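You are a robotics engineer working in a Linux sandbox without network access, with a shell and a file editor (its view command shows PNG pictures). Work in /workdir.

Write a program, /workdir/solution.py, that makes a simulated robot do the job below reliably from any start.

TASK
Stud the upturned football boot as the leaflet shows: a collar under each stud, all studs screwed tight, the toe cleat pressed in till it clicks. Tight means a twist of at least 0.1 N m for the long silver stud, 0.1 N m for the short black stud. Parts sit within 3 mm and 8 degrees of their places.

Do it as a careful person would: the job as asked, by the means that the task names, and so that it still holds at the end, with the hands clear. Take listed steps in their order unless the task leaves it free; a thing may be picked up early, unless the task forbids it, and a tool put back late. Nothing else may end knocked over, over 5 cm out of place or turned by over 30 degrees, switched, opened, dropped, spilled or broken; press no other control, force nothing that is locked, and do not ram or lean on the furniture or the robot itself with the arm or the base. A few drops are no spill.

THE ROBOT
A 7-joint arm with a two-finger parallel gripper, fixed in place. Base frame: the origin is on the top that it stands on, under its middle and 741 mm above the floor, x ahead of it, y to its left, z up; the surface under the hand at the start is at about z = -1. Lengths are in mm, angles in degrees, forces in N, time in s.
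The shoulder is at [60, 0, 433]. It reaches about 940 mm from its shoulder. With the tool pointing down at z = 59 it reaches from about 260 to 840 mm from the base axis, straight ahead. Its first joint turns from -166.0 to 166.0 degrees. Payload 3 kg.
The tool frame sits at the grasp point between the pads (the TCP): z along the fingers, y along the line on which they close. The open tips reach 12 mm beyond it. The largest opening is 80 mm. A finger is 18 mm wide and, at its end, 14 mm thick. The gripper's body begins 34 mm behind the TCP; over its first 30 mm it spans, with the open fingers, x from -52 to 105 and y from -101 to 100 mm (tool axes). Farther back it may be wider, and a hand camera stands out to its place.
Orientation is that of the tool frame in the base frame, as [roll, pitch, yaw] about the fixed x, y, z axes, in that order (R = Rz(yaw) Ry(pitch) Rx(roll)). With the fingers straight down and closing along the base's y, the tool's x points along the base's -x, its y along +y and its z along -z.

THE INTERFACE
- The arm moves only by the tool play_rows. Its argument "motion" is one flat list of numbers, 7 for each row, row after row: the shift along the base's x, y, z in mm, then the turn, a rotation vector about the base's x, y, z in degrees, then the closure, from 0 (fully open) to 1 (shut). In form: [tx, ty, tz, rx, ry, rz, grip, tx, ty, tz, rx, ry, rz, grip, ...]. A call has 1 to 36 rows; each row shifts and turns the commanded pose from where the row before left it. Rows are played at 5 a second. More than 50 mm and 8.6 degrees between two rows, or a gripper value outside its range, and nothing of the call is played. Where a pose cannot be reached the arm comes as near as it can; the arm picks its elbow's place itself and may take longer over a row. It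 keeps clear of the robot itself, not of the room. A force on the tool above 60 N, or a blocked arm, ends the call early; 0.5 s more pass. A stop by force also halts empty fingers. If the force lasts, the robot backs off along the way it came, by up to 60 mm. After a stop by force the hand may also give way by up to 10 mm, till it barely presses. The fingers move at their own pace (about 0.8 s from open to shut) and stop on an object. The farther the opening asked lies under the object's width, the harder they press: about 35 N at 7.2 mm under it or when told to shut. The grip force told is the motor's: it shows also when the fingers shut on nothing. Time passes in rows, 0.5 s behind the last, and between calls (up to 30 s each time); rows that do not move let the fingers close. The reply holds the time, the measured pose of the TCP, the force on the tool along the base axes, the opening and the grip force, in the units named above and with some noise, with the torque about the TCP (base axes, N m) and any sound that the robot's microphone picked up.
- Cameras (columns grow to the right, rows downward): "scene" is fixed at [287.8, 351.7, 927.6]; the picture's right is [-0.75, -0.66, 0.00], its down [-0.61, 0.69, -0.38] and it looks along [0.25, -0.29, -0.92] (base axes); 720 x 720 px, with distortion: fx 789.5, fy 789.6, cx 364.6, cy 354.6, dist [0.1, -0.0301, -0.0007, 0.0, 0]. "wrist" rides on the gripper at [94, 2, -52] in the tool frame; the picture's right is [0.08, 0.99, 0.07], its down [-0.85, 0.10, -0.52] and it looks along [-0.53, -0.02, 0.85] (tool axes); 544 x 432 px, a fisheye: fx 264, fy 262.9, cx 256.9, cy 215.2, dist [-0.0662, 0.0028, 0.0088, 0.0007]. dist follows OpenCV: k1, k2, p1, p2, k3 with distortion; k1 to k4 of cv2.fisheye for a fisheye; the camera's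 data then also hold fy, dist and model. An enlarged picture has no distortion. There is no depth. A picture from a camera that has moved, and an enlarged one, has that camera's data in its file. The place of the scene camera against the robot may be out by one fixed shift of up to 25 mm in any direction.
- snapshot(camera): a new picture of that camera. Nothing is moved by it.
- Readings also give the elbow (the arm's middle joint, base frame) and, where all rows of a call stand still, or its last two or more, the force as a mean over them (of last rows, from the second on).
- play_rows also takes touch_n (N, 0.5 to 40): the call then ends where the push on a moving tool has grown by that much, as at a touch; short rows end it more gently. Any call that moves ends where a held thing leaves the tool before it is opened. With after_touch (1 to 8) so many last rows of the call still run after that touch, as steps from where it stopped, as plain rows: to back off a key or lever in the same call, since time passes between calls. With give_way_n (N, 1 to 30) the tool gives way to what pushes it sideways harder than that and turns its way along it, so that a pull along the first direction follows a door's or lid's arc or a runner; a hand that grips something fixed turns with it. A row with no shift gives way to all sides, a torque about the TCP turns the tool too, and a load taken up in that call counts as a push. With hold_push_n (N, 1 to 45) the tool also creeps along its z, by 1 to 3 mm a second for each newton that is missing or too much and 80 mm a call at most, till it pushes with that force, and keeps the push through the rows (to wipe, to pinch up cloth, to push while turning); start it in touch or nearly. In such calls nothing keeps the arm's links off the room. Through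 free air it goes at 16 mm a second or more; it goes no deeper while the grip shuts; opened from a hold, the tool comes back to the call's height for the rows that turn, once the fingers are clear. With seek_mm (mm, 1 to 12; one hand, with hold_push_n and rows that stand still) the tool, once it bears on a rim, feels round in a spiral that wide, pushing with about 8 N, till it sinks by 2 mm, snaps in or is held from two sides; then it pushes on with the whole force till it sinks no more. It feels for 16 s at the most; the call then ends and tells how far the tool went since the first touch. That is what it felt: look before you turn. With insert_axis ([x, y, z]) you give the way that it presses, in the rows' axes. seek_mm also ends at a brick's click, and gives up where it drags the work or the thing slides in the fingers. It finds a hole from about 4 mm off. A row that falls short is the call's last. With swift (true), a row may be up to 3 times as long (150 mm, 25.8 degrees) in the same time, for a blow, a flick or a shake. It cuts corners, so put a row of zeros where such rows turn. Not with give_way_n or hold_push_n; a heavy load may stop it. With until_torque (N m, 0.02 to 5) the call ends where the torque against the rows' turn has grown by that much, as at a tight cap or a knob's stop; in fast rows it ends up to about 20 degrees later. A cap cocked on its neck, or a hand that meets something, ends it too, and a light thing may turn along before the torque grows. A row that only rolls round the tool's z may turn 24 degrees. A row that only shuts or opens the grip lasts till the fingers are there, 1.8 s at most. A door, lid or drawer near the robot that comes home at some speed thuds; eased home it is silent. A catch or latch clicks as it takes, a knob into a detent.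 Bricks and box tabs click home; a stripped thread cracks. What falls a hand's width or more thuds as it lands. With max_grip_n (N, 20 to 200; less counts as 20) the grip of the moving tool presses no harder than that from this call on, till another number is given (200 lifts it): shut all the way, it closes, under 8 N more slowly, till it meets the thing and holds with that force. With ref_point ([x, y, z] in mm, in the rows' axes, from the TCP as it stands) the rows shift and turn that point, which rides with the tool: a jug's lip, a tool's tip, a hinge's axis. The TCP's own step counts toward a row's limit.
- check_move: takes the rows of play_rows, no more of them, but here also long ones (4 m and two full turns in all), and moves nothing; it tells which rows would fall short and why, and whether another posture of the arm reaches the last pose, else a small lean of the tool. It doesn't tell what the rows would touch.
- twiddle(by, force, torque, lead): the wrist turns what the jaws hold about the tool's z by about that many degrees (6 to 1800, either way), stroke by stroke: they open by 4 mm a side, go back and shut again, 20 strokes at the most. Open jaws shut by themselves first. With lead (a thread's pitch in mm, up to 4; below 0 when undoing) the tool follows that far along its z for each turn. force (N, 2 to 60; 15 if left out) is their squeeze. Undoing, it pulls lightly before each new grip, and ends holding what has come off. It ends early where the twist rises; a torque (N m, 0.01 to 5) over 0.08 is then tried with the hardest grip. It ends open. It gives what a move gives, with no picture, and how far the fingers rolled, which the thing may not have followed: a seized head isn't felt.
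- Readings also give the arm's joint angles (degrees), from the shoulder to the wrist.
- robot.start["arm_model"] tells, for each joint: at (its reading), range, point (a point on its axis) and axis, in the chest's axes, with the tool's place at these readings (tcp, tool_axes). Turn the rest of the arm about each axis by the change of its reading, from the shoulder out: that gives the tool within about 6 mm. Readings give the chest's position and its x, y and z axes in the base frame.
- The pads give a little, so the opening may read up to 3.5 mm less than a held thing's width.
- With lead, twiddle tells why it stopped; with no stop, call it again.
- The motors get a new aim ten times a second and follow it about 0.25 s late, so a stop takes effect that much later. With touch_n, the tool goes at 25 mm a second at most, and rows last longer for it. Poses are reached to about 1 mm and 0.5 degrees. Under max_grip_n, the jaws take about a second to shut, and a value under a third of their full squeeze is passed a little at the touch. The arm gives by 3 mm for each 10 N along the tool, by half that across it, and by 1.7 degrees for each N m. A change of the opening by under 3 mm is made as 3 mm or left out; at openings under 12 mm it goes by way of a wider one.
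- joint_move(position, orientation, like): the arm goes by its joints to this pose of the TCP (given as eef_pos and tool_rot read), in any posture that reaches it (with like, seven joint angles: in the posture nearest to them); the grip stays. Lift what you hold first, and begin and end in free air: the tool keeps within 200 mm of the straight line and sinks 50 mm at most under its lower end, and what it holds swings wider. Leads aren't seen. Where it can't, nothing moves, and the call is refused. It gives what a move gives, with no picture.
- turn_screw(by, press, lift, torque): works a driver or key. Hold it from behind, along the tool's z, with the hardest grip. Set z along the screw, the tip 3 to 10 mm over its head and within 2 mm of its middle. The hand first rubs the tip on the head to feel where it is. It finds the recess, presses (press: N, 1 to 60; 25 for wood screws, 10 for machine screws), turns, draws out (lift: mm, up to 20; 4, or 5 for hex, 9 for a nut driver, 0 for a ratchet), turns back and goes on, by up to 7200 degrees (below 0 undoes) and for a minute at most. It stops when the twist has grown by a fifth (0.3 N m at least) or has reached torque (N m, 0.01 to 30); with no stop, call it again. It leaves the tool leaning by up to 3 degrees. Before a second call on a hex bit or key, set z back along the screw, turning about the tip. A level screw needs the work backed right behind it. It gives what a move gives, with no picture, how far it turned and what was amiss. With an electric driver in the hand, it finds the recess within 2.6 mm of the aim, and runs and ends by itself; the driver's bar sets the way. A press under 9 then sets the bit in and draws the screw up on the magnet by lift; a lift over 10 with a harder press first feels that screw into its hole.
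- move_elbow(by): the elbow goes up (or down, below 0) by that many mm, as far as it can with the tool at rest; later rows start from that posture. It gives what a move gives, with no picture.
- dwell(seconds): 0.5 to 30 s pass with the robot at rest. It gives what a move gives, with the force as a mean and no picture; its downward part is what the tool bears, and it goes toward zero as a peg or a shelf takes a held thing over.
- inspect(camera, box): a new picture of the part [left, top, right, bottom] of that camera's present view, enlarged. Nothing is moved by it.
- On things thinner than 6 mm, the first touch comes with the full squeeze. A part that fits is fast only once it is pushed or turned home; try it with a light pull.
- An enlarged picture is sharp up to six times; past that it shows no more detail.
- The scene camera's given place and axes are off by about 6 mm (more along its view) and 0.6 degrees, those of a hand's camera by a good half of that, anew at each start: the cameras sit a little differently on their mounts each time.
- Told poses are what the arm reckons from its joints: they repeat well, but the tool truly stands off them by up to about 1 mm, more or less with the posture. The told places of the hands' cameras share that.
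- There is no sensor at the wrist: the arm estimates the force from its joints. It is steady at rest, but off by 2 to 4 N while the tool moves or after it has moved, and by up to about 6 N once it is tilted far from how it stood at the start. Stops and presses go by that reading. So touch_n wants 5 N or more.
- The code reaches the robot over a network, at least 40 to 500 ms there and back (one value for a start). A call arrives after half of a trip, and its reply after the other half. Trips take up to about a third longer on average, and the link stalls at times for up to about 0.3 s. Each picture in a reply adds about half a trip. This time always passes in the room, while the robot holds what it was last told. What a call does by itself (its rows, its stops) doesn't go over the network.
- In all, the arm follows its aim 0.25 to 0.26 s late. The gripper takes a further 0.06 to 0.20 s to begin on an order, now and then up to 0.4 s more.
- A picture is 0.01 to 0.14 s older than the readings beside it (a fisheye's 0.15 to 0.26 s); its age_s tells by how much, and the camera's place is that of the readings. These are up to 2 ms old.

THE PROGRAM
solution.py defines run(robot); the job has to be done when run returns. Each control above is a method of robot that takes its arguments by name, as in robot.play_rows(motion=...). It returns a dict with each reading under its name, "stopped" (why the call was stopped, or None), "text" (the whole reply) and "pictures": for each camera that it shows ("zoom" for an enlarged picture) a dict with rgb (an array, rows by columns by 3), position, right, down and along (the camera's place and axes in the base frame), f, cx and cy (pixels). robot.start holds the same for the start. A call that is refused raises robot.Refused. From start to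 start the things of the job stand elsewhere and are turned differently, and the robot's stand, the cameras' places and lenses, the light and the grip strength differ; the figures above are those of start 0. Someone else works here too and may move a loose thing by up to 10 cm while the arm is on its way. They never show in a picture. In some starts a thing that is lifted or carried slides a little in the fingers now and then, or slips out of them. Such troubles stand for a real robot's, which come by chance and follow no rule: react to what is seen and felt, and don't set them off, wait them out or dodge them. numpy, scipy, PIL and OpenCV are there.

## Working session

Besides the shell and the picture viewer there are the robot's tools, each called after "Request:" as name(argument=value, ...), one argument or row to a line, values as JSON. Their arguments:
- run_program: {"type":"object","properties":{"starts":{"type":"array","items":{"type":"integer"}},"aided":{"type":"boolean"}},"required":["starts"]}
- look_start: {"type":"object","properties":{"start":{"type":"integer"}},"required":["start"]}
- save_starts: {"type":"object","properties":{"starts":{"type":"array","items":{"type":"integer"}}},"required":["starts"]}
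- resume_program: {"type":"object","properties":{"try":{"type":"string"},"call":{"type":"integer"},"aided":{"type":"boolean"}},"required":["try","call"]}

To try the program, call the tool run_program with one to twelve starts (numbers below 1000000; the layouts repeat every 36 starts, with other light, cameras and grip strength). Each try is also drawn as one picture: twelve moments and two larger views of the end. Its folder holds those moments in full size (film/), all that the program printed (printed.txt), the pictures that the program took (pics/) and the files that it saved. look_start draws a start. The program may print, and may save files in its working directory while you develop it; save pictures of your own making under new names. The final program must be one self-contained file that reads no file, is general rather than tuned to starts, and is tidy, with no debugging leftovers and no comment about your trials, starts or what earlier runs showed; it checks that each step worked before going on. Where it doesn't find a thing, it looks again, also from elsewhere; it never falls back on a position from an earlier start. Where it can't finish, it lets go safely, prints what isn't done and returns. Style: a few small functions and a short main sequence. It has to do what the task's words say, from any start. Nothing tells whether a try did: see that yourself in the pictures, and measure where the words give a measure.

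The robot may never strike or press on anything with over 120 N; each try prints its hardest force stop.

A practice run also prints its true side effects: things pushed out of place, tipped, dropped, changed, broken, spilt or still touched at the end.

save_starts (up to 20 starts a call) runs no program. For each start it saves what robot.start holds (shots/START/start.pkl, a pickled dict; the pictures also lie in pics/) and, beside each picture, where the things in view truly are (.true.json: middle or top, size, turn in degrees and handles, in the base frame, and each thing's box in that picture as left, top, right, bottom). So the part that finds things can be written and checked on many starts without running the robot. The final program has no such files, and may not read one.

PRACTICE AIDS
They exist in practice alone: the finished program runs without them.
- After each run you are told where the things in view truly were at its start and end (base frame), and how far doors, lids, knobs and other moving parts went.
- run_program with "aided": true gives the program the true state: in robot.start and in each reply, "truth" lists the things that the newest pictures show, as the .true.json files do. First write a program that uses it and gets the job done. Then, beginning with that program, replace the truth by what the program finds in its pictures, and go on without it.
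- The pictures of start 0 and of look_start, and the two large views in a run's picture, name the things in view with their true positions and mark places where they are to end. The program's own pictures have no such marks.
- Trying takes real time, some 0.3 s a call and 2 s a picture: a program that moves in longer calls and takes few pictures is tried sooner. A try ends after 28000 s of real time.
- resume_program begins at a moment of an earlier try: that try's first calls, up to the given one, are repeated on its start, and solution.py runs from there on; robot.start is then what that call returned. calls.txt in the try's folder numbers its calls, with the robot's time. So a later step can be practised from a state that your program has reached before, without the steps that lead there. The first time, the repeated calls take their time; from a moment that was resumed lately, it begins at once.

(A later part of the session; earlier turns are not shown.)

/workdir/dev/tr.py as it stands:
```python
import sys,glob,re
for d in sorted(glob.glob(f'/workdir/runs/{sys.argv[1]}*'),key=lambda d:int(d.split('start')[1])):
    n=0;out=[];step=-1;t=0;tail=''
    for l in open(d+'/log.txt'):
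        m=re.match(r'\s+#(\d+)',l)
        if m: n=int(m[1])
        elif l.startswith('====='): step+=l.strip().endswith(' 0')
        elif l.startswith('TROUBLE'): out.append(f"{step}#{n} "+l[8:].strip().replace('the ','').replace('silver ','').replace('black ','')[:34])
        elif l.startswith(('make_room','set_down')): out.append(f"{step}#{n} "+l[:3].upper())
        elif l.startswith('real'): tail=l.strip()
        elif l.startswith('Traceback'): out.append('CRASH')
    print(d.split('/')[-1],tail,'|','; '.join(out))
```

Request:
run_program(
  starts=[0,3,7,9,17,20,22,33],
)

```text
start 0: the program ran to its end; ended at 1701 s after 527 calls; force stops 0; side effects: none; picture: runs/020_start0/film.png
truly, at the start (base frame, mm): blue stud collar middle [757.0, 194.0, 14.0], turned 177.0 degrees; blue stud collar middle [691.0, 240.0, 14.0], turned 78.0 degrees; orange stud collar middle [676.0, 78.0, 3.0], turned 18.0 degrees; orange stud collar middle [710.0, 191.0, 14.0], turned -79.0 degrees; orange stud collar middle [740.0, 348.0, 3.0], turned -144.0 degrees; orange stud collar middle [633.0, 64.0, 14.0], turned -32.0 degrees; long silver stud middle [356.0, -55.0, 28.0], turned -57.0 degrees; long silver stud middle [388.0, -85.0, 28.0], turned -166.0 degrees; short black stud middle [386.0, -24.0, 26.0], turned -116.0 degrees; short black stud middle [417.0, -53.0, 26.0], turned -133.0 degrees; short black stud middle [325.0, -25.0, 26.0], turned 106.0 degrees; short black stud middle [355.0, 6.0, 26.0], turned 47.0 degrees; white toe cleat middle [583.0, 299.0, 24.0], turned 47.0 degrees; football boot stand middle [505.0, 102.0, 66.0], turned -133.0 degrees; studding board middle [505.0, 102.0, 11.0], turned -133.0 degrees;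 studding leaflet middle [691.0, -96.0, 132.0], turned -133.0 degrees
truly, at the end (base frame, mm): blue stud collar middle [531.0, 198.0, 119.0], turned -172.0 degrees; blue stud collar middle [558.0, 172.0, 119.0], turned 67.0 degrees; orange stud collar middle [451.0, 123.0, 119.0], turned 25.0 degrees; orange stud collar middle [489.0, 88.0, 119.0], turned -95.0 degrees; orange stud collar middle [455.0, 56.0, 119.0], turned -141.0 degrees; orange stud collar middle [417.0, 92.0, 119.0], turned -43.0 degrees; long silver stud middle [558.0, 172.0, 127.0], turned 0.0 degrees; long silver stud middle [531.0, 198.0, 127.0], turned -90.0 degrees; short black stud middle [451.0, 124.0, 125.0], turned 148.0 degrees; short black stud middle [455.0, 55.0, 125.0], turned -78.0 degrees; short black stud middle [489.0, 88.0, 125.0], turned -165.0 degrees; short black stud middle [417.0, 92.0, 125.0], turned 88.0 degrees; white toe cleat middle [410.0, 51.0, 116.0], turned -134.0 degrees; football boot stand middle [486.0, 124.0, 66.0], turned -134.0 degrees; studding board middle [506.0, 102.0, 11.0], turned -134.0 degrees; studding leaflet middle [691.0, -96.0, 132.0], turned -133.0 degrees

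start 3: the program ran to its end; ended at 248 s after 114 calls; force stops 0; side effects: none; picture: runs/020_start3/film.png
truly, at the start (base frame, mm): blue stud collar middle [443.0, 340.0, 7.0], turned -114.0 degrees; blue stud collar middle [296.0, 252.0, 7.0], turned -51.0 degrees; orange stud collar middle [324.0, 366.0, 7.0], turned 130.0 degrees; orange stud collar middle [263.0, 342.0, -5.0], turned 106.0 degrees; orange stud collar middle [595.0, 352.0, 7.0], turned 8.0 degrees; orange stud collar middle [310.0, 403.0, -5.0], turned 85.0 degrees; long silver stud middle [774.0, 241.0, 21.0], turned -131.0 degrees; long silver stud middle [730.0, 288.0, 21.0], turned 90.0 degrees; short black stud middle [729.0, 243.0, 19.0], turned 115.0 degrees; short black stud middle [727.0, 198.0, 19.0], turned -6.0 degrees; short black stud middle [772.0, 196.0, 19.0], turned 131.0 degrees; short black stud middle [775.0, 286.0, 19.0], turned -2.0 degrees; white toe cleat middle [340.0, 174.0, 18.0], turned 176.0 degrees; football boot stand middle [548.0, 249.0, 61.0], turned -2.0 degrees; studding board middle [548.0, 249.0, 4.0], turned -2.0 degrees; studding leaflet middle [510.0, 521.0, 124.0], turned 2.0 degrees
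truly, at the end (base frame, mm): blue stud collar middle [443.0, 340.0, 7.0], turned -114.0 degrees; blue stud collar middle [364.0, 245.0, 7.0], turned -43.0 degrees; orange stud collar middle [324.0, 366.0, 7.0], turned 130.0 degrees; orange stud collar middle [263.0, 342.0, -5.0], turned 106.0 degrees; orange stud collar middle [595.0, 352.0, 7.0], turned 8.0 degrees; orange stud collar middle [310.0, 403.0, -5.0], turned 85.0 degrees; long silver stud middle [774.0, 241.0, 21.0], turned -131.0 degrees; long silver stud middle [730.0, 288.0, 21.0], turned 90.0 degrees; short black stud middle [729.0, 243.0, 19.0], turned 115.0 degrees; short black stud middle [727.0, 198.0, 19.0], turned -6.0 degrees; short black stud middle [772.0, 196.0, 19.0], turned 131.0 degrees; short black stud middle [775.0, 286.0, 19.0], turned -2.0 degrees; white toe cleat middle [340.0, 174.0, 18.0], turned 176.0 degrees; football boot stand middle [548.0, 249.0, 61.0], turned -2.0 degrees; studding board middle [548.0, 249.0, 4.0], turned -2.0 degrees; studding leaflet middle [510.0, 521.0, 124.0], turned 2.0 degrees
Not fitted: 2 x blue collar, 2 x silver stud, 4 x orange collar, 4 x black stud, 1 x cleat (the blue collar is not where it was).

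start 7: the program ran to its end; ended at 683 s after 225 calls; force stops 1, the hardest at 60 N; side effects: stud stand was pushed out of place; picture: runs/020_start7/film.png
truly, at the start (base frame, mm): blue stud collar middle [288.0, 522.0, 12.0], turned -147.0 degrees; blue stud collar middle [407.0, 246.0, 12.0], turned -119.0 degrees; orange stud collar middle [370.0, 391.0, 12.0], turned -8.0 degrees; orange stud collar middle [405.0, 556.0, 12.0], turned 118.0 degrees; orange stud collar middle [237.0, 638.0, -1.0], turned 44.0 degrees; orange stud collar middle [432.0, 444.0, -1.0], turned -111.0 degrees; long silver stud middle [314.0, -20.0, 16.0], turned -82.0 degrees; long silver stud middle [270.0, 63.0, 31.0], turned 119.0 degrees; short black stud middle [311.0, 47.0, 31.0], turned -132.0 degrees; short black stud middle [343.0, 60.0, 31.0], turned -88.0 degrees; short black stud middle [263.0, -12.0, 16.0], turned 135.0 degrees; short black stud middle [335.0, 15.0, 31.0], turned -123.0 degrees; white toe cleat middle [181.0, 500.0, 24.0], turned 90.0 degrees
truly, at the end (base frame, mm): blue stud collar middle [240.0, 377.0, 133.0], turned -155.0 degrees; blue stud collar middle [197.0, 376.0, 133.0], turned -110.0 degrees; orange stud collar middle [369.0, 391.0, 12.0], turned -8.0 degrees; orange stud collar middle [405.0, 556.0, 12.0], turned 118.0 degrees; orange stud collar middle [237.0, 638.0, -1.0], turned 44.0 degrees; orange stud collar middle [432.0, 444.0, -1.0], turned -111.0 degrees; long silver stud middle [314.0, -20.0, 16.0], turned -82.0 degrees; long silver stud middle [270.0, 63.0, 31.0], turned 119.0 degrees; short black stud middle [311.0, 47.0, 31.0], turned -132.0 degrees; short black stud middle [342.0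, 60.0, 31.0], turned -88.0 degrees; short black stud middle [263.0, -12.0, 16.0], turned 135.0 degrees; short black stud middle [335.0, 15.0, 31.0], turned -123.0 degrees; white toe cleat middle [181.0, 500.0, 24.0], turned 90.0 degrees; football boot stand middle [221.0, 279.0, 71.0], turned -88.0 degrees; studding board middle [276.0, 275.0, 9.0], turned -89.0 degrees; studding leaflet middle [546.0, 279.0, 127.0], turned -89.0 degrees
Not fitted: 2 x silver stud, 4 x orange collar, 4 x black stud, 1 x cleat (the silver stud is not where it was).

start 9: the program ran to its end; ended at 577 s after 246 calls; force stops 0; side effects: none; picture: runs/020_start9/film.png
truly, at the start (base frame, mm): blue stud collar middle [285.0, 357.0, 8.0], turned -160.0 degrees; blue stud collar middle [417.0, 420.0, -4.0], turned -87.0 degrees; orange stud collar middle [320.0, 384.0, 8.0], turned 124.0 degrees; orange stud collar middle [308.0, 292.0, 8.0], turned -69.0 degrees; orange stud collar middle [122.0, 244.0, -4.0], turned 44.0 degrees; orange stud collar middle [590.0, 359.0, 8.0], turned 135.0 degrees; long silver stud middle [740.0, 262.0, 21.0], turned -48.0 degrees; long silver stud middle [696.0, 220.0, 21.0], turned -1.0 degrees; short black stud middle [697.0, 263.0, 19.0], turned -1.0 degrees; short black stud middle [698.0, 307.0, 19.0], turned 48.0 degrees; short black stud middle [739.0, 219.0, 19.0], turned -69.0 degrees; short black stud middle [741.0, 306.0, 19.0], turned 15.0 degrees; white toe cleat middle [324.0, 191.0, 18.0], turned -1.0 degrees; football boot stand middle [523.0, 267.0, 59.0], turned -1.0 degrees; blue work t-shirt middle [43.0, 399.0, 36.0], its own corners (two of the hem, then the upper outer ends) [[49.0, 305.0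, -4.0], [24.0, 410.0, -6.0], [170.0, 316.0, 5.0], [-18.0, 331.0, -6.0]], the middle of its top edge [77.0, 508.0, -3.0], 12% lying open; studding leaflet middle [513.0, 545.0, 125.0], turned -2.0 degrees
truly, at the end (base frame, mm): blue stud collar middle [438.0, 286.0, 113.0], turned -166.0 degrees; blue stud collar middle [437.0, 248.0, 113.0], turned -97.0 degrees; orange stud collar middle [320.0, 384.0, 8.0], turned 124.0 degrees; orange stud collar middle [308.0, 292.0, 8.0], turned -69.0 degrees; orange stud collar middle [122.0, 244.0, -4.0], turned 44.0 degrees; orange stud collar middle [590.0, 359.0, 8.0], turned 135.0 degrees; long silver stud middle [493.0, 96.0, -1.0], turned -154.0 degrees; long silver stud middle [438.0, 286.0, 121.0], turned -80.0 degrees; short black stud middle [697.0, 263.0, 19.0], turned -1.0 degrees; short black stud middle [698.0, 306.0, 19.0], turned 48.0 degrees; short black stud middle [739.0, 219.0, 19.0], turned -69.0 degrees; short black stud middle [741.0, 306.0, 19.0], turned 15.0 degrees; white toe cleat middle [324.0, 191.0, 18.0], turned -1.0 degrees; football boot stand middle [523.0, 266.0, 59.0], turned -1.0 degrees; studding board middle [523.0, 267.0, 5.0], turned -1.0 degrees; studding leaflet middle [513.0, 545.0, 125.0], turned -2.0 degrees
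Not fitted: 1 x silver stud, 4 x orange collar, 4 x black stud, 1 x cleat (the silver stud is not where it was).

start 17: the program ran to its end; ended at 2324 s after 791 calls; force stops 0; side effects: none; picture: runs/020_start17/film.png
truly, at the start (base frame, mm): blue stud collar middle [393.0, -334.0, 7.0], turned 122.0 degrees; blue stud collar middle [636.0, -361.0, 2.0], turned 130.0 degrees; orange stud collar middle [657.0, -293.0, 7.0], turned -6.0 degrees; orange stud collar middle [698.0, -278.0, 7.0], turned 16.0 degrees; orange stud collar middle [775.0, -229.0, -5.0], turned -95.0 degrees; orange stud collar middle [593.0, -181.0, 7.0], turned 155.0 degrees; long silver stud middle [228.0, -213.0, 22.0], turned 134.0 degrees; long silver stud middle [182.0, -165.0, 22.0], turned 132.0 degrees; short black stud middle [181.0, -212.0, 20.0], turned -47.0 degrees; short black stud middle [227.0, -261.0, 20.0], turned 85.0 degrees; short black stud middle [229.0, -166.0, 20.0], turned -168.0 degrees; short black stud middle [180.0, -260.0, 20.0], turned 134.0 degrees; white toe cleat middle [635.0, -134.0, 19.0], turned -1.0 degrees; football boot stand middle [418.0, -217.0, 64.0], turned 179.0 degrees; studding board middle [418.0, -217.0, 4.0], turned 179.0 degrees
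truly, at the end (base frame, mm): blue stud collar middle [505.0, -167.0, 122.0], turned 124.0 degrees; blue stud collar middle [504.0, -208.0, 122.0], turned -46.0 degrees; orange stud collar middle [335.0, -213.0, 122.0], turned -14.0 degrees; orange stud collar middle [335.0, -156.0, 122.0], turned 17.0 degrees; orange stud collar middle [387.0, -159.0, 122.0], turned -96.0 degrees; orange stud collar middle [386.0, -216.0, 122.0], turned 141.0 degrees; long silver stud middle [505.0, -207.0, 131.0], turned 22.0 degrees; long silver stud middle [505.0, -166.0, 131.0], turned 72.0 degrees; short black stud middle [386.0, -216.0, 129.0], turned -112.0 degrees; short black stud middle [386.0, -159.0, 129.0], turned -5.0 degrees; short black stud middle [335.0, -156.0, 129.0], turned -84.0 degrees; short black stud middle [335.0, -213.0, 129.0], turned 48.0 degrees; white toe cleat middle [443.0, -180.0, 132.0], turned 165.0 degrees; football boot stand middle [413.0, -186.0, 64.0], turned 180.0 degrees; studding board middle [418.0, -217.0, 4.0], turned 179.0 degrees; studding leaflet middle [361.0, -483.0, 124.0], turned -178.0 degrees
Not fitted: 1 x cleat (the cleat is not where it was).

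start 20: the program ran to its end; ended at 432 s after 210 calls; force stops 0; side effects: none; picture: runs/020_start20/film.png
truly, at the start (base frame, mm): blue stud collar middle [393.0, 652.0, 4.0], turned 41.0 degrees; blue stud collar middle [315.0, 613.0, 10.0], turned 144.0 degrees; orange stud collar middle [326.0, 541.0, 10.0], turned -120.0 degrees; orange stud collar middle [391.0, 269.0, 10.0], turned 133.0 degrees; orange stud collar middle [298.0, 712.0, -3.0], turned -169.0 degrees; orange stud collar middle [395.0, 387.0, 10.0], turned -12.0 degrees; long silver stud middle [277.0, 127.0, 24.0], turned -56.0 degrees; long silver stud middle [324.0, 125.0, 24.0], turned 91.0 degrees; short black stud middle [280.0, 174.0, 22.0], turned -41.0 degrees; short black stud middle [327.0, 172.0, 22.0], turned -57.0 degrees; short black stud middle [230.0, 130.0, 22.0], turned 40.0 degrees; short black stud middle [233.0, 177.0, 22.0], turned -174.0 degrees; white toe cleat middle [217.0, 584.0, 21.0], turned 87.0 degrees; studding leaflet middle [565.0, 417.0, 126.0], turned -97.0 degrees; football boot stand middle [291.0, 364.0, 66.0], turned -93.0 degrees; studding board middle [291.0, 364.0, 6.0], turned -93.0 degrees
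truly, at the end (base frame, mm): blue stud collar middle [393.0, 652.0, 4.0], turned 42.0 degrees; blue stud collar middle [276.0, 457.0, 124.0], turned 152.0 degrees; orange stud collar middle [326.0, 541.0, 10.0], turned -120.0 degrees; orange stud collar middle [391.0, 269.0, 10.0], turned 133.0 degrees; orange stud collar middle [298.0, 712.0, -3.0], turned -169.0 degrees; orange stud collar middle [395.0, 387.0, 10.0], turned -12.0 degrees; long silver stud middle [277.0, 127.0, 24.0], turned -56.0 degrees; long silver stud middle [278.0, 394.0, 128.0], turned -104.0 degrees; short black stud middle [280.0, 174.0, 22.0], turned -41.0 degrees; short black stud middle [327.0, 172.0, 22.0], turned -57.0 degrees; short black stud middle [230.0, 130.0, 22.0], turned 40.0 degrees; short black stud middle [233.0, 177.0, 22.0], turned -174.0 degrees; white toe cleat middle [217.0, 584.0, 21.0], turned 87.0 degrees; football boot stand middle [291.0, 364.0, 66.0], turned -93.0 degrees; studding board middle [291.0, 364.0, 6.0], turned -93.0 degrees; studding leaflet middle [565.0, 417.0, 126.0], turned -97.0 degrees
Not fitted: 2 x silver stud, 4 x orange collar, 4 x black stud, 1 x cleat (the silver stud is not where it was).

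start 22: the program ran to its end; ended at 738 s after 273 calls; force stops 0; side effects: none; picture: runs/020_start22/film.png
truly, at the start (base frame, mm): blue stud collar middle [379.0, 288.0, 14.0], turned -151.0 degrees; blue stud collar middle [552.0, 461.0, 14.0], turned 180.0 degrees; orange stud collar middle [493.0, 446.0, 14.0], turned 29.0 degrees; orange stud collar middle [339.0, 340.0, 14.0], turned 28.0 degrees; orange stud collar middle [243.0, 268.0, 2.0], turned -174.0 degrees; orange stud collar middle [437.0, 457.0, 14.0], turned 119.0 degrees; long silver stud middle [763.0, 344.0, 30.0], turned 35.0 degrees; long silver stud middle [808.0, 394.0, 30.0], turned 70.0 degrees; short black stud middle [811.0, 346.0, 27.0], turned -75.0 degrees; short black stud middle [766.0, 296.0, 27.0], turned -135.0 degrees; short black stud middle [814.0, 298.0, 27.0], turned 3.0 degrees; short black stud middle [761.0, 391.0, 27.0], turned -75.0 degrees; white toe cleat middle [357.0, 232.0, 26.0], turned -177.0 degrees; blue work t-shirt middle [82.0, 427.0, 41.0], its own corners (two of the hem, then the upper outer ends) [[95.0, 334.0, 1.0], [62.0, 437.0, -1.0], [215.0, 354.0, 10.0], [26.0, 355.0, -1.0]], the middle of its top edge [108.0, 539.0, 2.0], 12% lying open
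truly, at the end (base frame, mm): blue stud collar middle [462.0, 327.0, 131.0], turned -145.0 degrees; blue stud collar middle [466.0, 286.0, 131.0], turned 178.0 degrees; orange stud collar middle [492.0, 450.0, 14.0], turned 29.0 degrees; orange stud collar middle [339.0, 344.0, 14.0], turned 28.0 degrees; orange stud collar middle [243.0, 268.0, 2.0], turned -174.0 degrees; orange stud collar middle [437.0, 460.0, 14.0], turned 119.0 degrees; long silver stud middle [461.0, 327.0, 140.0], turned 105.0 degrees; long silver stud middle [808.0, 397.0, 30.0], turned 70.0 degrees; short black stud middle [811.0, 349.0, 27.0], turned -75.0 degrees; short black stud middle [766.0, 299.0, 27.0], turned -135.0 degrees; short black stud middle [813.0, 301.0, 27.0], turned 3.0 degrees; short black stud middle [760.0, 394.0, 27.0], turned -75.0 degrees; white toe cleat middle [357.0, 236.0, 26.0], turned -177.0 degrees; football boot stand middle [556.0, 315.0, 72.0], turned 5.0 degrees; studding board middle [570.0, 335.0, 11.0], turned 3.0 degrees; studding leaflet middle [509.0, 602.0, 130.0], turned 4.0 degrees
Not fitted: 1 x silver stud, 4 x orange collar, 4 x black stud, 1 x cleat (the silver stud is not where it was).

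start 33: the program ran to its end; ended at 1855 s after 948 calls; force stops 0; side effects: none; picture: runs/020_start33/film.png
truly, at the start (base frame, mm): blue stud collar middle [284.0, 283.0, 12.0], turned -163.0 degrees; blue stud collar middle [259.0, 388.0, 12.0], turned 108.0 degrees; orange stud collar middle [616.0, 426.0, 12.0], turned 175.0 degrees; orange stud collar middle [413.0, 392.0, 12.0], turned -21.0 degrees; orange stud collar middle [160.0, 267.0, -1.0], turned 54.0 degrees; orange stud collar middle [298.0, 408.0, 12.0], turned 70.0 degrees; long silver stud middle [730.0, 358.0, 27.0], turned -116.0 degrees; long silver stud middle [737.0, 260.0, 27.0], turned 3.0 degrees; short black stud middle [734.0, 310.0, 25.0], turned -54.0 degrees; short black stud middle [783.0, 313.0, 25.0], turned -61.0 degrees; short black stud middle [797.0, 284.0, 30.0], turned 49.0 degrees; short black stud middle [780.0, 362.0, 25.0], turned -79.0 degrees; white toe cleat middle [316.0, 190.0, 24.0], turned 8.0 degrees; football boot stand middle [529.0, 294.0, 71.0], turned 4.0 degrees; blue work t-shirt middle [45.0, 386.0, 38.0], its own corners (two of the hem, then the upper outer ends) [[59.0, 293.0, -2.0], [26.0, 395.0, -4.0], [179.0, 314.0, 7.0], [-10.0, 313.0, -4.0]], the middle of its top edge [70.0, 498.0, -1.0], 12% lying open; studding board middle [535.0, 296.0, 9.0], turned 4.0 degrees
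truly, at the end (base frame, mm): blue stud collar middle [434.0, 267.0, 132.0], turned -162.0 degrees; blue stud collar middle [431.0, 310.0, 132.0], turned 116.0 degrees; orange stud collar middle [552.0, 406.0, 12.0], turned 170.0 degrees; orange stud collar middle [558.0, 267.0, 132.0], turned -20.0 degrees; orange stud collar middle [609.0, 327.0, 132.0], turned 60.0 degrees; orange stud collar middle [612.0, 267.0, 132.0], turned 63.0 degrees; long silver stud middle [431.0, 309.0, 141.0], turned -117.0 degrees; long silver stud middle [434.0, 267.0, 141.0], turned 2.0 degrees; short black stud middle [734.0, 310.0, 25.0], turned -54.0 degrees; short black stud middle [496.0, 280.0, 136.0], turned -161.0 degrees; short black stud middle [797.0, 284.0, 30.0], turned 49.0 degrees; short black stud middle [780.0, 362.0, 25.0], turned -79.0 degrees; white toe cleat middle [316.0, 190.0, 24.0], turned 8.0 degrees; football boot stand middle [529.0, 294.0, 71.0], turned 4.0 degrees; studding board middle [535.0, 296.0, 9.0], turned 4.0 degrees; studding leaflet middle [560.0, 573.0, 127.0], turned 6.0 degrees
Not fitted: 4 x black stud, 1 x cleat (no good hold on the black stud is found).
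```

```bash
cd /workdir; python3 dev/tr.py 020 | cut -c1-900
```

```text
020_start0 real 2357.88 cpu 111.19 | 6#222 MAK; 10#400 stud cannot be made out in fingers
020_start3 real 357.37 cpu 77.32 | 0#52 blue collar is not where it was; 0#59 blue collar is not where it was; 0#70 blue collar is not where it was; 0#83 blue collar is not where it was; 0#92 blue collar is not where it was; 0#99 blue collar is not where it was; 0#110 blue collar is not where it was
020_start7 real 880.89 cpu 300.69 | 1#79 MAK; 2#124 MAK; 2#139 there is no room to take stud; 2#143 there is no room to take stud; 2#159 there is no room to take stud; 2#163 there is no room to take stud; 2#203 a pose is out of reach; 2#214 stud is not where it was; 2#223 stud is not where it was
020_start9 real 800.42 cpu 122.30 | 3#174 stud does not come tight; 3#185 stud is not where it was; 3#196 stud is not where it was; 3#215 stud is not where it was; 3#224 stud is not where it was; 3#233 stud is not where it was; 3#244 stud is not where it was
020_start17 real 2924.25 cpu 376.02 | 1#86 MAK; 11#452 MAK; 12#560 cleat does not click; 12#580 SET; 12#597 SET; 12#622 MAK; 12#640 cleat is not where it was; 12#673 fingers do not get down round clea; 12#688 cleat is not where it was; 12#731 no cleat is to be seen; 12#774 no cleat is to be seen; 12#789 cleat is not where it was
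020_start20 real 588.52 cpu 124.83 | 1#81 there is no room to take blue coll; 2#126 stud and its place are not seen wh; 2#138 stud and its place are not seen wh; 2#146 SET; 2#157 stud is not where it was; 2#164 stud is not where it was; 2#179 stud is not where it was; 2#192 stud is not held properly; 2#208 stud is not where it was
020_start22 real 1004.08 cpu 190.28 | 1#74 MAK; 2#116 MAK; 2#129 MAK; 3#187 there is no room to take stud; 3#202 stud is not where it was; 3#213 stud is not where it was; 3#222 stud is not where it was; 3#233 stud is not where it was; 3#242 stud is not where it was; 3#258 stud is not where it was
020_start33 real 2129.81 cpu 193.80 | 5#213 orange collar is not where it was; 8#317 stud and its place are not seen wh; 8#330 stud and its place are not seen wh; 8#337 SET; 8#354 SET; 8#375 SET; 8#396 SET; 8#413 SET; 8#442 stud and its place are not seen wh; 8#455 stud and its place are not seen wh; 8#463 SET; 8#480 SET; 8#511 SET; 8#528 SET; 8#549 SET; 8#570 SET; 8#591 SET; 8#608 SET; 8#617 no good hold on stud is found; 8#637 SET; 8#672 SET; 8#689 SET; 8#728 SET; 8#745 SET; 8#767 SET; 8#790 SET; 8#799 no good hold on stud is found; 8#819 SET; 8#840 SET; 8#861 SET; 8#879 SET; 8#896 SET; 8#917 SET; 8#937 SET; 8#946 no good hold on stud is found
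```

```bash
cd /workdir && for s in 3 9 20; do echo == $s; grep -E "^(survey|stray|seen|TROUBLE)" runs/020_start$s/log.txt | sed -E 's/ s [01].[0-9]+//' | tail -9 | cut -c1-150; done
```

```text
== 3
stray <blue collar [462.94 234.21 118.62] yaw -62.2 tilt 30.7 sc 0.42>
seen <blue collar [432.41 233.98 121.37] yaw -57.4 tilt 49.2 sc 0.42> [-118.17  -22.08   11.16]
TROUBLE the blue collar is not where it was
stray <blue collar [462.79 234.49 118.65] yaw -60.8 tilt 30.8 sc 0.41>
seen <blue collar [445.22 222.86 121.8 ] yaw 61.6 tilt 52.7 sc 0.24> [-99.17 -32.5   11.41]
TROUBLE the blue collar is not where it was
stray <blue collar [462.93 233.8  118.45] yaw -63.2 tilt 29.6 sc 0.40>
seen <blue collar [452.36 223.21 117.15] yaw 118.4 tilt 22.1 sc 0.22> [-93.54 -29.37   7.95]
TROUBLE the blue collar is not where it was
== 9
stray <silver stud [590.65 293.78 115.52] yaw -32.3 tilt 58.4 sc 0.40>
seen <silver stud [592.15 292.8  116.33] yaw 0.9 tilt 59.5 sc 0.28> [74.4  28.71  9.39]
TROUBLE the silver stud is not where it was
stray <silver stud [590.69 293.85 115.51] yaw -31.9 tilt 60.1 sc 0.41>
seen <silver stud [594.49 283.26 124.56] yaw -46.2 tilt 180.0 sc 0.27> [78.02 22.07 12.1 ]
TROUBLE the silver stud is not where it was
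stray <silver stud [591.04 293.16 116.14] yaw -14.9 tilt 58.0 sc 0.41>
seen <silver stud [590.24 282.83 117.1 ] yaw -29.9 tilt 87.3 sc 0.06> [71.62 17.87  8.37]
TROUBLE the silver stud is not where it was
== 20
TROUBLE the silver stud is not where it was
stray <silver stud [255.58 287.77 137.2 ] yaw 3.2 tilt 180.0 sc 0.53>
seen <silver stud [256.51 288.3  128.16] yaw 8.2 tilt 59.9 sc 0.35> [ 78.64 -29.1    9.28]
TROUBLE the silver stud is not held properly
stray <silver stud [255.64 288.01 137.2 ] yaw 48.3 tilt 180.0 sc 0.49>
seen <silver stud [250.91 293.17 128.19] yaw -11.0 tilt 58.7 sc 0.34> [ 74.11 -36.4    9.38]
seen <silver stud [264.36 287.42 128.29] yaw -148.5 tilt 60.0 sc 0.31> [ 72.57 -22.66   9.4 ]
seen <silver stud [259.55 282.5  137.2 ] yaw -3.1 tilt 180.0 sc 0.28> [ 80.91 -25.89  12.1 ]
TROUBLE the silver stud is not where it was
```

```bash
cd /workdir && wc -l src/*.py && cat src/00_head.py src/10_view.py src/20_shapes.py
```

```text
   44 src/00_head.py
  217 src/10_view.py
   53 src/20_shapes.py
  204 src/25_arm.py
   76 src/30_find.py
  220 src/40_bench.py
  127 src/50_room.py
  182 src/60_fetch.py
  177 src/70_fit.py
   58 src/80_main.py
 1358 total
"""Stud an upturned football boot: collars, screwed studs and a pressed-in toe cleat.

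Lengths are in mm, angles in degrees.  All things are found by matching edge models to the
pictures.  The models are drawn at scale 1; the scale of the set is measured on the boot.
"""
import collections
import contextlib
import itertools
from dataclasses import dataclass, replace

import cv2
import numpy as np
from scipy import ndimage
from scipy.optimize import least_squares
from scipy.spatial import ConvexHull
from scipy.spatial.transform import Rotation

UP = np.array([0.0, 0.0, 1.0])


class Trouble(Exception):
    """A step did not work."""


def turn(*rotvec):
    return Rotation.from_rotvec(rotvec, degrees=True).as_matrix()


def unit(v):
    return v / (np.linalg.norm(v, axis=-1, keepdims=True) + 1e-12)


def bearing(v):
    return float(np.degrees(np.arctan2(v[1], v[0])))


def wrap(angle, period=360):
    return (angle + period / 2) % period - period / 2


def grid(*axes):
    return np.array(list(itertools.product(*axes)), float)


# ---------------------------------------------------------------- pictures

@dataclass
class View:
    """A picture with its camera.  The columns of `axes` are right, down and along."""
    rgb: np.ndarray
    pos: np.ndarray
    axes: np.ndarray
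    focal: np.ndarray
    centre: np.ndarray
    fisheye: np.ndarray = None

    @classmethod
    def of(cls, pic):
        axes = Rotation.from_matrix(np.c_[pic["right"], pic["down"], pic["along"]]).as_matrix()
        return cls(pic["rgb"], np.array(pic["position"], float), axes,
                   np.array([pic["f"], pic.get("fy", pic["f"])]), np.array([pic["cx"], pic["cy"]]), pic.get("dist"))

    def project(self, points):
        q = (points - self.pos) @ self.axes
        if self.fisheye is None:
            return self.centre + self.focal * q[..., :2] / np.maximum(q[..., 2:], 1.0)
        t = np.arctan2(np.hypot(q[..., :1], q[..., 1:2]), q[..., 2:])
        return self.centre + self.focal * unit(q[..., :2]) * t * np.polyval([*self.fisheye[::-1], 1], t * t)

    def at_height(self, point, z):
        """The point at height z on the line of sight through `point`."""
        return self.pos + (point - self.pos) * (z - self.pos[2]) / (point[2] - self.pos[2])

    def patch(self, middle, half, mm, from_above=False):
        """The view round a point, free of distortion, at `mm` a pixel; NaN where nothing is seen."""
        along = -UP if from_above else unit(middle - self.pos)
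        right = np.array([1.0, 0, 0]) if from_above else unit(np.cross(self.axes[:, 1], along))
        axes = np.c_[right, np.cross(along, right), along]
        n = int(half / mm)
        steps = np.arange(-n, n + 1) * mm
        uv = self.project(middle + steps[None, :, None] * axes[:, 0] + steps[:, None, None] * axes[:, 1])
        shrink = np.linalg.norm(uv[n, n + 1] - uv[n, n])
        source = cv2.GaussianBlur(self.rgb.astype(np.float32), (0, 0), float(np.clip(0.35 * shrink, 0.3, 4)))
        rgb = cv2.remap(source, uv.astype(np.float32), None, cv2.INTER_LINEAR, borderValue=[np.nan] * 3)
        q = (middle - self.pos) @ axes
        return View(rgb, self.pos, axes, np.full(2, q[2] / mm), n - q[:2] / mm)

    def gradients(self, blur):
        shade = cv2.GaussianBlur(np.log(self.rgb + 12), (0, 0), blur)
        return [np.nan_to_num(g) for g in np.gradient(shade, axis=(1, 0))]

    def edge_field(self, blur, faint=0.03):
        """Edge directions as vectors of doubled angle, of length 1 on any clear edge."""
        gx, gy = self.gradients(blur)
        return doubled(gx, gy).sum(2) / ((gx * gx + gy * gy).sum(2, keepdims=True) + np.float32(faint ** 2))


def doubled(x, y):
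    return np.stack([x * x - y * y, 2 * x * y], -1)


def sample(image, uv):
    return cv2.remap(image, uv.astype(np.float32), None, cv2.INTER_LINEAR)


# ---------------------------------------------------------------- edge models

def ring(radius, z, sides=32, x=0.0, y=0.0):
    a = np.arange(sides) * 2 * np.pi / sides
    return np.c_[x + radius * np.cos(a), y + radius * np.sin(a), np.full(sides, z)]


def lathe(*profile, **where):
    return np.vstack([ring(radius, z, **where) for radius, z in profile])


def planes_of(corners):
    return np.unique(ConvexHull(corners).equations.round(5), axis=0)


def outside(planes, points):
    """How far points lie outside a convex solid."""
    return (points @ planes[:, :3].T + planes[:, 3]).max(-1)


def hidden_by(planes, points, eye):
    """Which points a convex solid, given by its planes, hides from the eye."""
    rate = (eye - points) @ planes[:, :3].T + 1e-9
    t = -(points @ planes[:, :3].T + planes[:, 3] + 0.15) / rate
    return np.where(rate < 0, t, 0).max(-1) < np.where(rate > 0, t, 1).min(-1)


class Shape:
    """Edges of convex solids, and flat loops (points, +1 or -1 for the side that they show to)."""

    def __init__(self, solids, loops=(), step=1.0, inner=0.7):
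        self.inner = inner
        self.corners = np.vstack([*solids, *(loop for loop, _ in loops)])
        self.radius = np.linalg.norm(self.corners, axis=1).max()
        self.solids, lines = [], []
        for solid in solids:
            hull = ConvexHull(solid)
            self.solids.append(planes_of(solid))
            normals = hull.equations[:, :3]
            for i, k in np.argwhere(hull.neighbors > np.arange(len(normals))[:, None]):
                n, m = normals[i], normals[hull.neighbors[i, k]]
                if n @ m < 0.9999:
                    lines.append((*solid[np.delete(hull.simplices[i], k)], n, m, n @ m < 0.7))
        for loop, side in loops:
            lines += [(a, b, UP * side, UP * side, True) for a, b in zip(loop, np.roll(loop, 1, 0))]
        rows = []
        for a, b, n, m, sharp in lines:
            count = max(1, round(np.linalg.norm(b - a) / step))
            rows += [(a + (b - a) * (i + 0.5) / count, (b - a) / count, n, m, sharp) for i in range(count)]
        self.points, self.runs, self.left, self.right, self.sharp = map(np.array, zip(*rows))


@dataclass
class Thing:
    kind: str
    p: np.ndarray
    R: np.ndarray
    scale: float
    score: float = 0.0

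    def world(self, points):
        return self.p + self.scale * np.asarray(points) @ self.R.T

    def local(self, points):
        return (points - self.p) @ self.R / self.scale

    @property
    def middle(self):
        return self.world([0, 0, 4])

    @property
    def tilt(self):
        return float(np.degrees(np.arccos(np.clip(self.R[2, 2], -1, 1))))

    def edges(self, view, screens=()):
        """Visible edge samples: places, pixels, normals in the picture and weights."""
        shape, eye = SHAPES[self.kind], self.local(view.pos)
        a, b = [((eye - shape.points) * n).sum(1) > 0 for n in (shape.left, shape.right)]
        seen = np.flatnonzero((a ^ b) | (a & shape.sharp))
        for planes in shape.solids:
            seen = seen[~hidden_by(planes, shape.points[seen], eye)]
        for planes in screens:
            seen = seen[~hidden_by(planes, self.world(shape.points[seen]), view.pos)]
        points = self.world(shape.points[seen])
        uv = view.project(points)
        run = view.project(self.world(shape.points[seen] + shape.runs[seen])) - uv
        sight = unit(shape.points[seen] - eye)
        aside = shape.points[seen] + 40 * sight + [[[0.6]], [[-0.6]]] * unit(np.cross(shape.runs[seen], sight))
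        inner = np.all(sum(hidden_by(planes, aside, eye) for planes in shape.solids), axis=0)
        return points, uv, unit(run[:, ::-1] * [1, -1]), np.hypot(*run.T) * np.where(inner, shape.inner, 1.0)


def best(things):
    return max(things, key=lambda thing: thing.score)


def slide(patch, field, thing, screens=()):
    """Shift a thing across a patch to where its edges match the edge field best."""
    _, uv, normal, weight = thing.edges(patch, screens)
    if len(uv) < 6 or np.ptp(uv, axis=0).max() > len(field) - 3:
        return replace(thing, score=0.0)
    corner = np.floor(uv.min(0))
    u, v = (uv - corner).round().astype(int).T
    template = np.zeros((v.max() + 1, u.max() + 1, 2), np.float32)
    np.add.at(template, (v, u), doubled(*normal.T) * weight[:, None] / weight.sum())
    _, score, _, place = cv2.minMaxLoc(cv2.matchTemplate(field, template, cv2.TM_CCORR))
    mm = (thing.p - patch.pos) @ patch.axes[:, 2] / patch.focal[0]
    return replace(thing, p=thing.p + patch.axes[:, :2] @ (place - corner) * mm, score=score)


def match(view, guesses, reach, mm, screens=()):
    """Look for a thing within `reach` of some guesses; gives them shifted, the best first."""
    radius = SHAPES[guesses[0].kind].radius * guesses[0].scale
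    perspective = 1 + 0.4 * min(1, radius / np.linalg.norm(guesses[0].p - view.pos))
    patch = view.patch(guesses[0].p, radius * perspective + reach, mm)
    field = patch.edge_field(1.1)
    found = [(slide(patch, field, guess, screens), guess.p[2]) for guess in guesses]
    return sorted((replace(t, p=view.at_height(t.p, z)) for t, z in found), key=lambda t: -t.score)


def refine(view, thing, freedom, mm, screens=()):
    """Fit a thing's edges to the picture.  Each row of `freedom` is a shift and a turn that it may make."""
    patch = view.patch(thing.p, SHAPES[thing.kind].radius * thing.scale * 1.2 + 16 * mm, mm)
    gx, gy = patch.gradients(0.9)
    offsets = np.arange(-8, 8.1, 0.25)
    start, x = thing, np.zeros(len(freedom))
    for width in (5, 4, 3, 2.5, 2, 2, 2):
        points, uv, normal, weight = thing.edges(patch, screens)
        if len(uv) < 6:
            return replace(thing, score=0.0)
        line = uv[:, None] + offsets[:, None] * normal[:, None]
        across = sample(gx, line) * normal[:, :1, None] + sample(gy, line) * normal[:, 1:, None]
        strength = np.linalg.norm(across, axis=2)
        peaks = (strength == ndimage.maximum_filter1d(strength, 7)) * strength ** 2 / (strength ** 2 + 0.03 ** 2)
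        peaks *= np.exp(-0.5 * (offsets / width) ** 2)
        miss = offsets[peaks.argmax(1)]
        trust = weight * mm * peaks.max(1) / (1 + (2.5 * miss / width) ** 2)
        moves = freedom[:, None, :3] + np.cross(np.radians(freedom[:, None, 3:]), points - thing.p)
        slope = ((patch.project(points + 0.01 * moves) - uv) * normal).sum(2) * 100
        x += np.linalg.solve(slope * trust @ slope.T + np.eye(len(x)), slope @ (trust * miss) - x)
        thing = replace(start, p=start.p + x @ freedom[:, :3], R=turn(*x @ freedom[:, 3:]) @ start.R)
    return replace(thing, score=agreement(patch.edge_field(1.4, 0.01), uv, normal, weight))


def agreement(field, uv, normal, weight):
    """The share of a model's edges that the picture bears out, in the direction where that is least."""
    met = (sample(field, uv[None])[0] * doubled(*normal.T)).sum(1)
    spread = normal.T * weight
    return float(np.linalg.eigvals(np.linalg.solve(spread @ normal + np.eye(2), spread * met @ normal)).real.min())


def freedom(shift, turns, axes=np.eye(3)):
    """How far a fit may shift along and turn about each of three axes."""
    return np.diag([*shift, *turns]) @ np.kron(np.eye(2), axes.T)




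# ---------------------------------------------------------------- the things of the job

def stud_shape(*crown, inner):
    return Shape([lathe((8.55, 0), (8.55, 8.4), sides=6), lathe((7.2, 8.4), *crown),
                  lathe((2.4, -SHANK), (2.4, 0), sides=16)], [(ring(*crown[-1]), 1)], inner=inner)


def cleat_shape():
    corner = [(0.6, 0), (1.7, 0.8), (2, 2), (2, 10), (1.7, 11.2), (0.6, 12)]
    body = np.vstack([lathe(*corner, sides=12, x=x, y=y) for x, y in grid((-10.6, 10.6), (-4.1, 4.1))])
    return Shape([body, *(lathe((1.2, -PIN), (2.1, 2 - PIN), (2.1, 0), sides=16, x=x) for x in (-7, 7))])


# The boot's frame lies in the sole, x toward the toe.  A part's frame lies in the face that it sits on.
SHANK, PIN, INSERT, COLLAR = 7.0, 8.0, 5.8, 8.1
TABLE, BOARD, PLATE, RACK = -124, -112, -104, -98.5
HEEL = [(-90, 20, 0), (-90, -20, 0)]
FOREFOOT = [(26, 29.3, 0), (76, 26.7, 0), (26, -26.7, 0), (76, -29.3, 0)]
TOE, WAIST = (112.2, -4, 0), (-30, -8, 0)
SOLE = np.array([(x, y, 0) for x, y in [
    (-133, 0), (-130, 14), (-122, 27), (-111, 35), (-100, 37.5), (-15, 41), (25, 47.3), (50, 49), (75, 47),
    (100, 37.4), (120, 21.7), (130, 8), (133.5, -7), (130, -22), (120, -33), (100, -45), (80, -50.5), (62, -51.6),
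    (40, -49.8), (20, -44.7), (-6, -37), (-20, -34.7), (-75, -39), (-100, -39.3), (-112, -36), (-122, -28),
    (-130, -16)]])
TRAYS = [grid((-280, 280), (-130, 130), (TABLE, BOARD)), grid((163, 253), (-68, 68), (BOARD, RACK)),
         grid((-225, -195), (-107, -63), (BOARD, RACK))]
SLOTS = np.r_[grid((185, 231), (-46, 0, 46), [RACK]), [(-210, -85, RACK)]]
SHAPES = {
    "board": Shape(TRAYS, step=4),
    "leaflet": Shape([], [(np.array([(-210, 0, 2), (210, 0, 2), (210, 72, 126), (-210, 72, 126)]), 1)], step=4),
    "boot": Shape([lathe((4.5, 0), (4.5, INSERT), sides=10, x=x, y=y) for x, y, _ in HEEL + FOREFOOT],
                  [(SOLE, 1)] + [(ring(2.5, 0, 8, TOE[0], TOE[1] + y), 1) for y in (-7, 7)], step=2.5),
    "insert": Shape([lathe((4.5, 0), (4.5, INSERT))], [(ring(2.6, INSERT - 0.5), 1)]),
    "holes": Shape([], [(ring(2.5, 0, x=x), 1) for x in (-7, 7)]),
    "blue collar": Shape([lathe((11.3, 0), (11.3, 3.8), (8.9, COLLAR))], [(ring(5.1, COLLAR), 1), (ring(5.1, 0), -1)]),
    "silver stud": stud_shape((6.2, 13), (4.1, 16.1), inner=0.8),
    "black stud": stud_shape((5.7, 10.5), (4, 11.9), inner=0.25),
    "cleat": cleat_shape(),
}
SHAPES["orange collar"] = SHAPES["blue collar"]
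STEPS = [(kind, site) for kind, sites in [("blue collar", HEEL), ("silver stud", HEEL), ("orange collar", FOREFOOT),
                                          ("black stud", FOREFOOT), ("cleat", [TOE])] for site in sites]


def seat(boot, kind, site):
    """A thing in its place on the boot."""
    return Thing(kind, boot.world(site + COLLAR * ("stud" in kind) * UP), turn(0, 0, 90) @ boot.R, boot.scale)


def landmarks(boot):
    return [seat(boot, "insert", site) for site in HEEL + FOREFOOT] + [seat(boot, "holes", TOE)]
```

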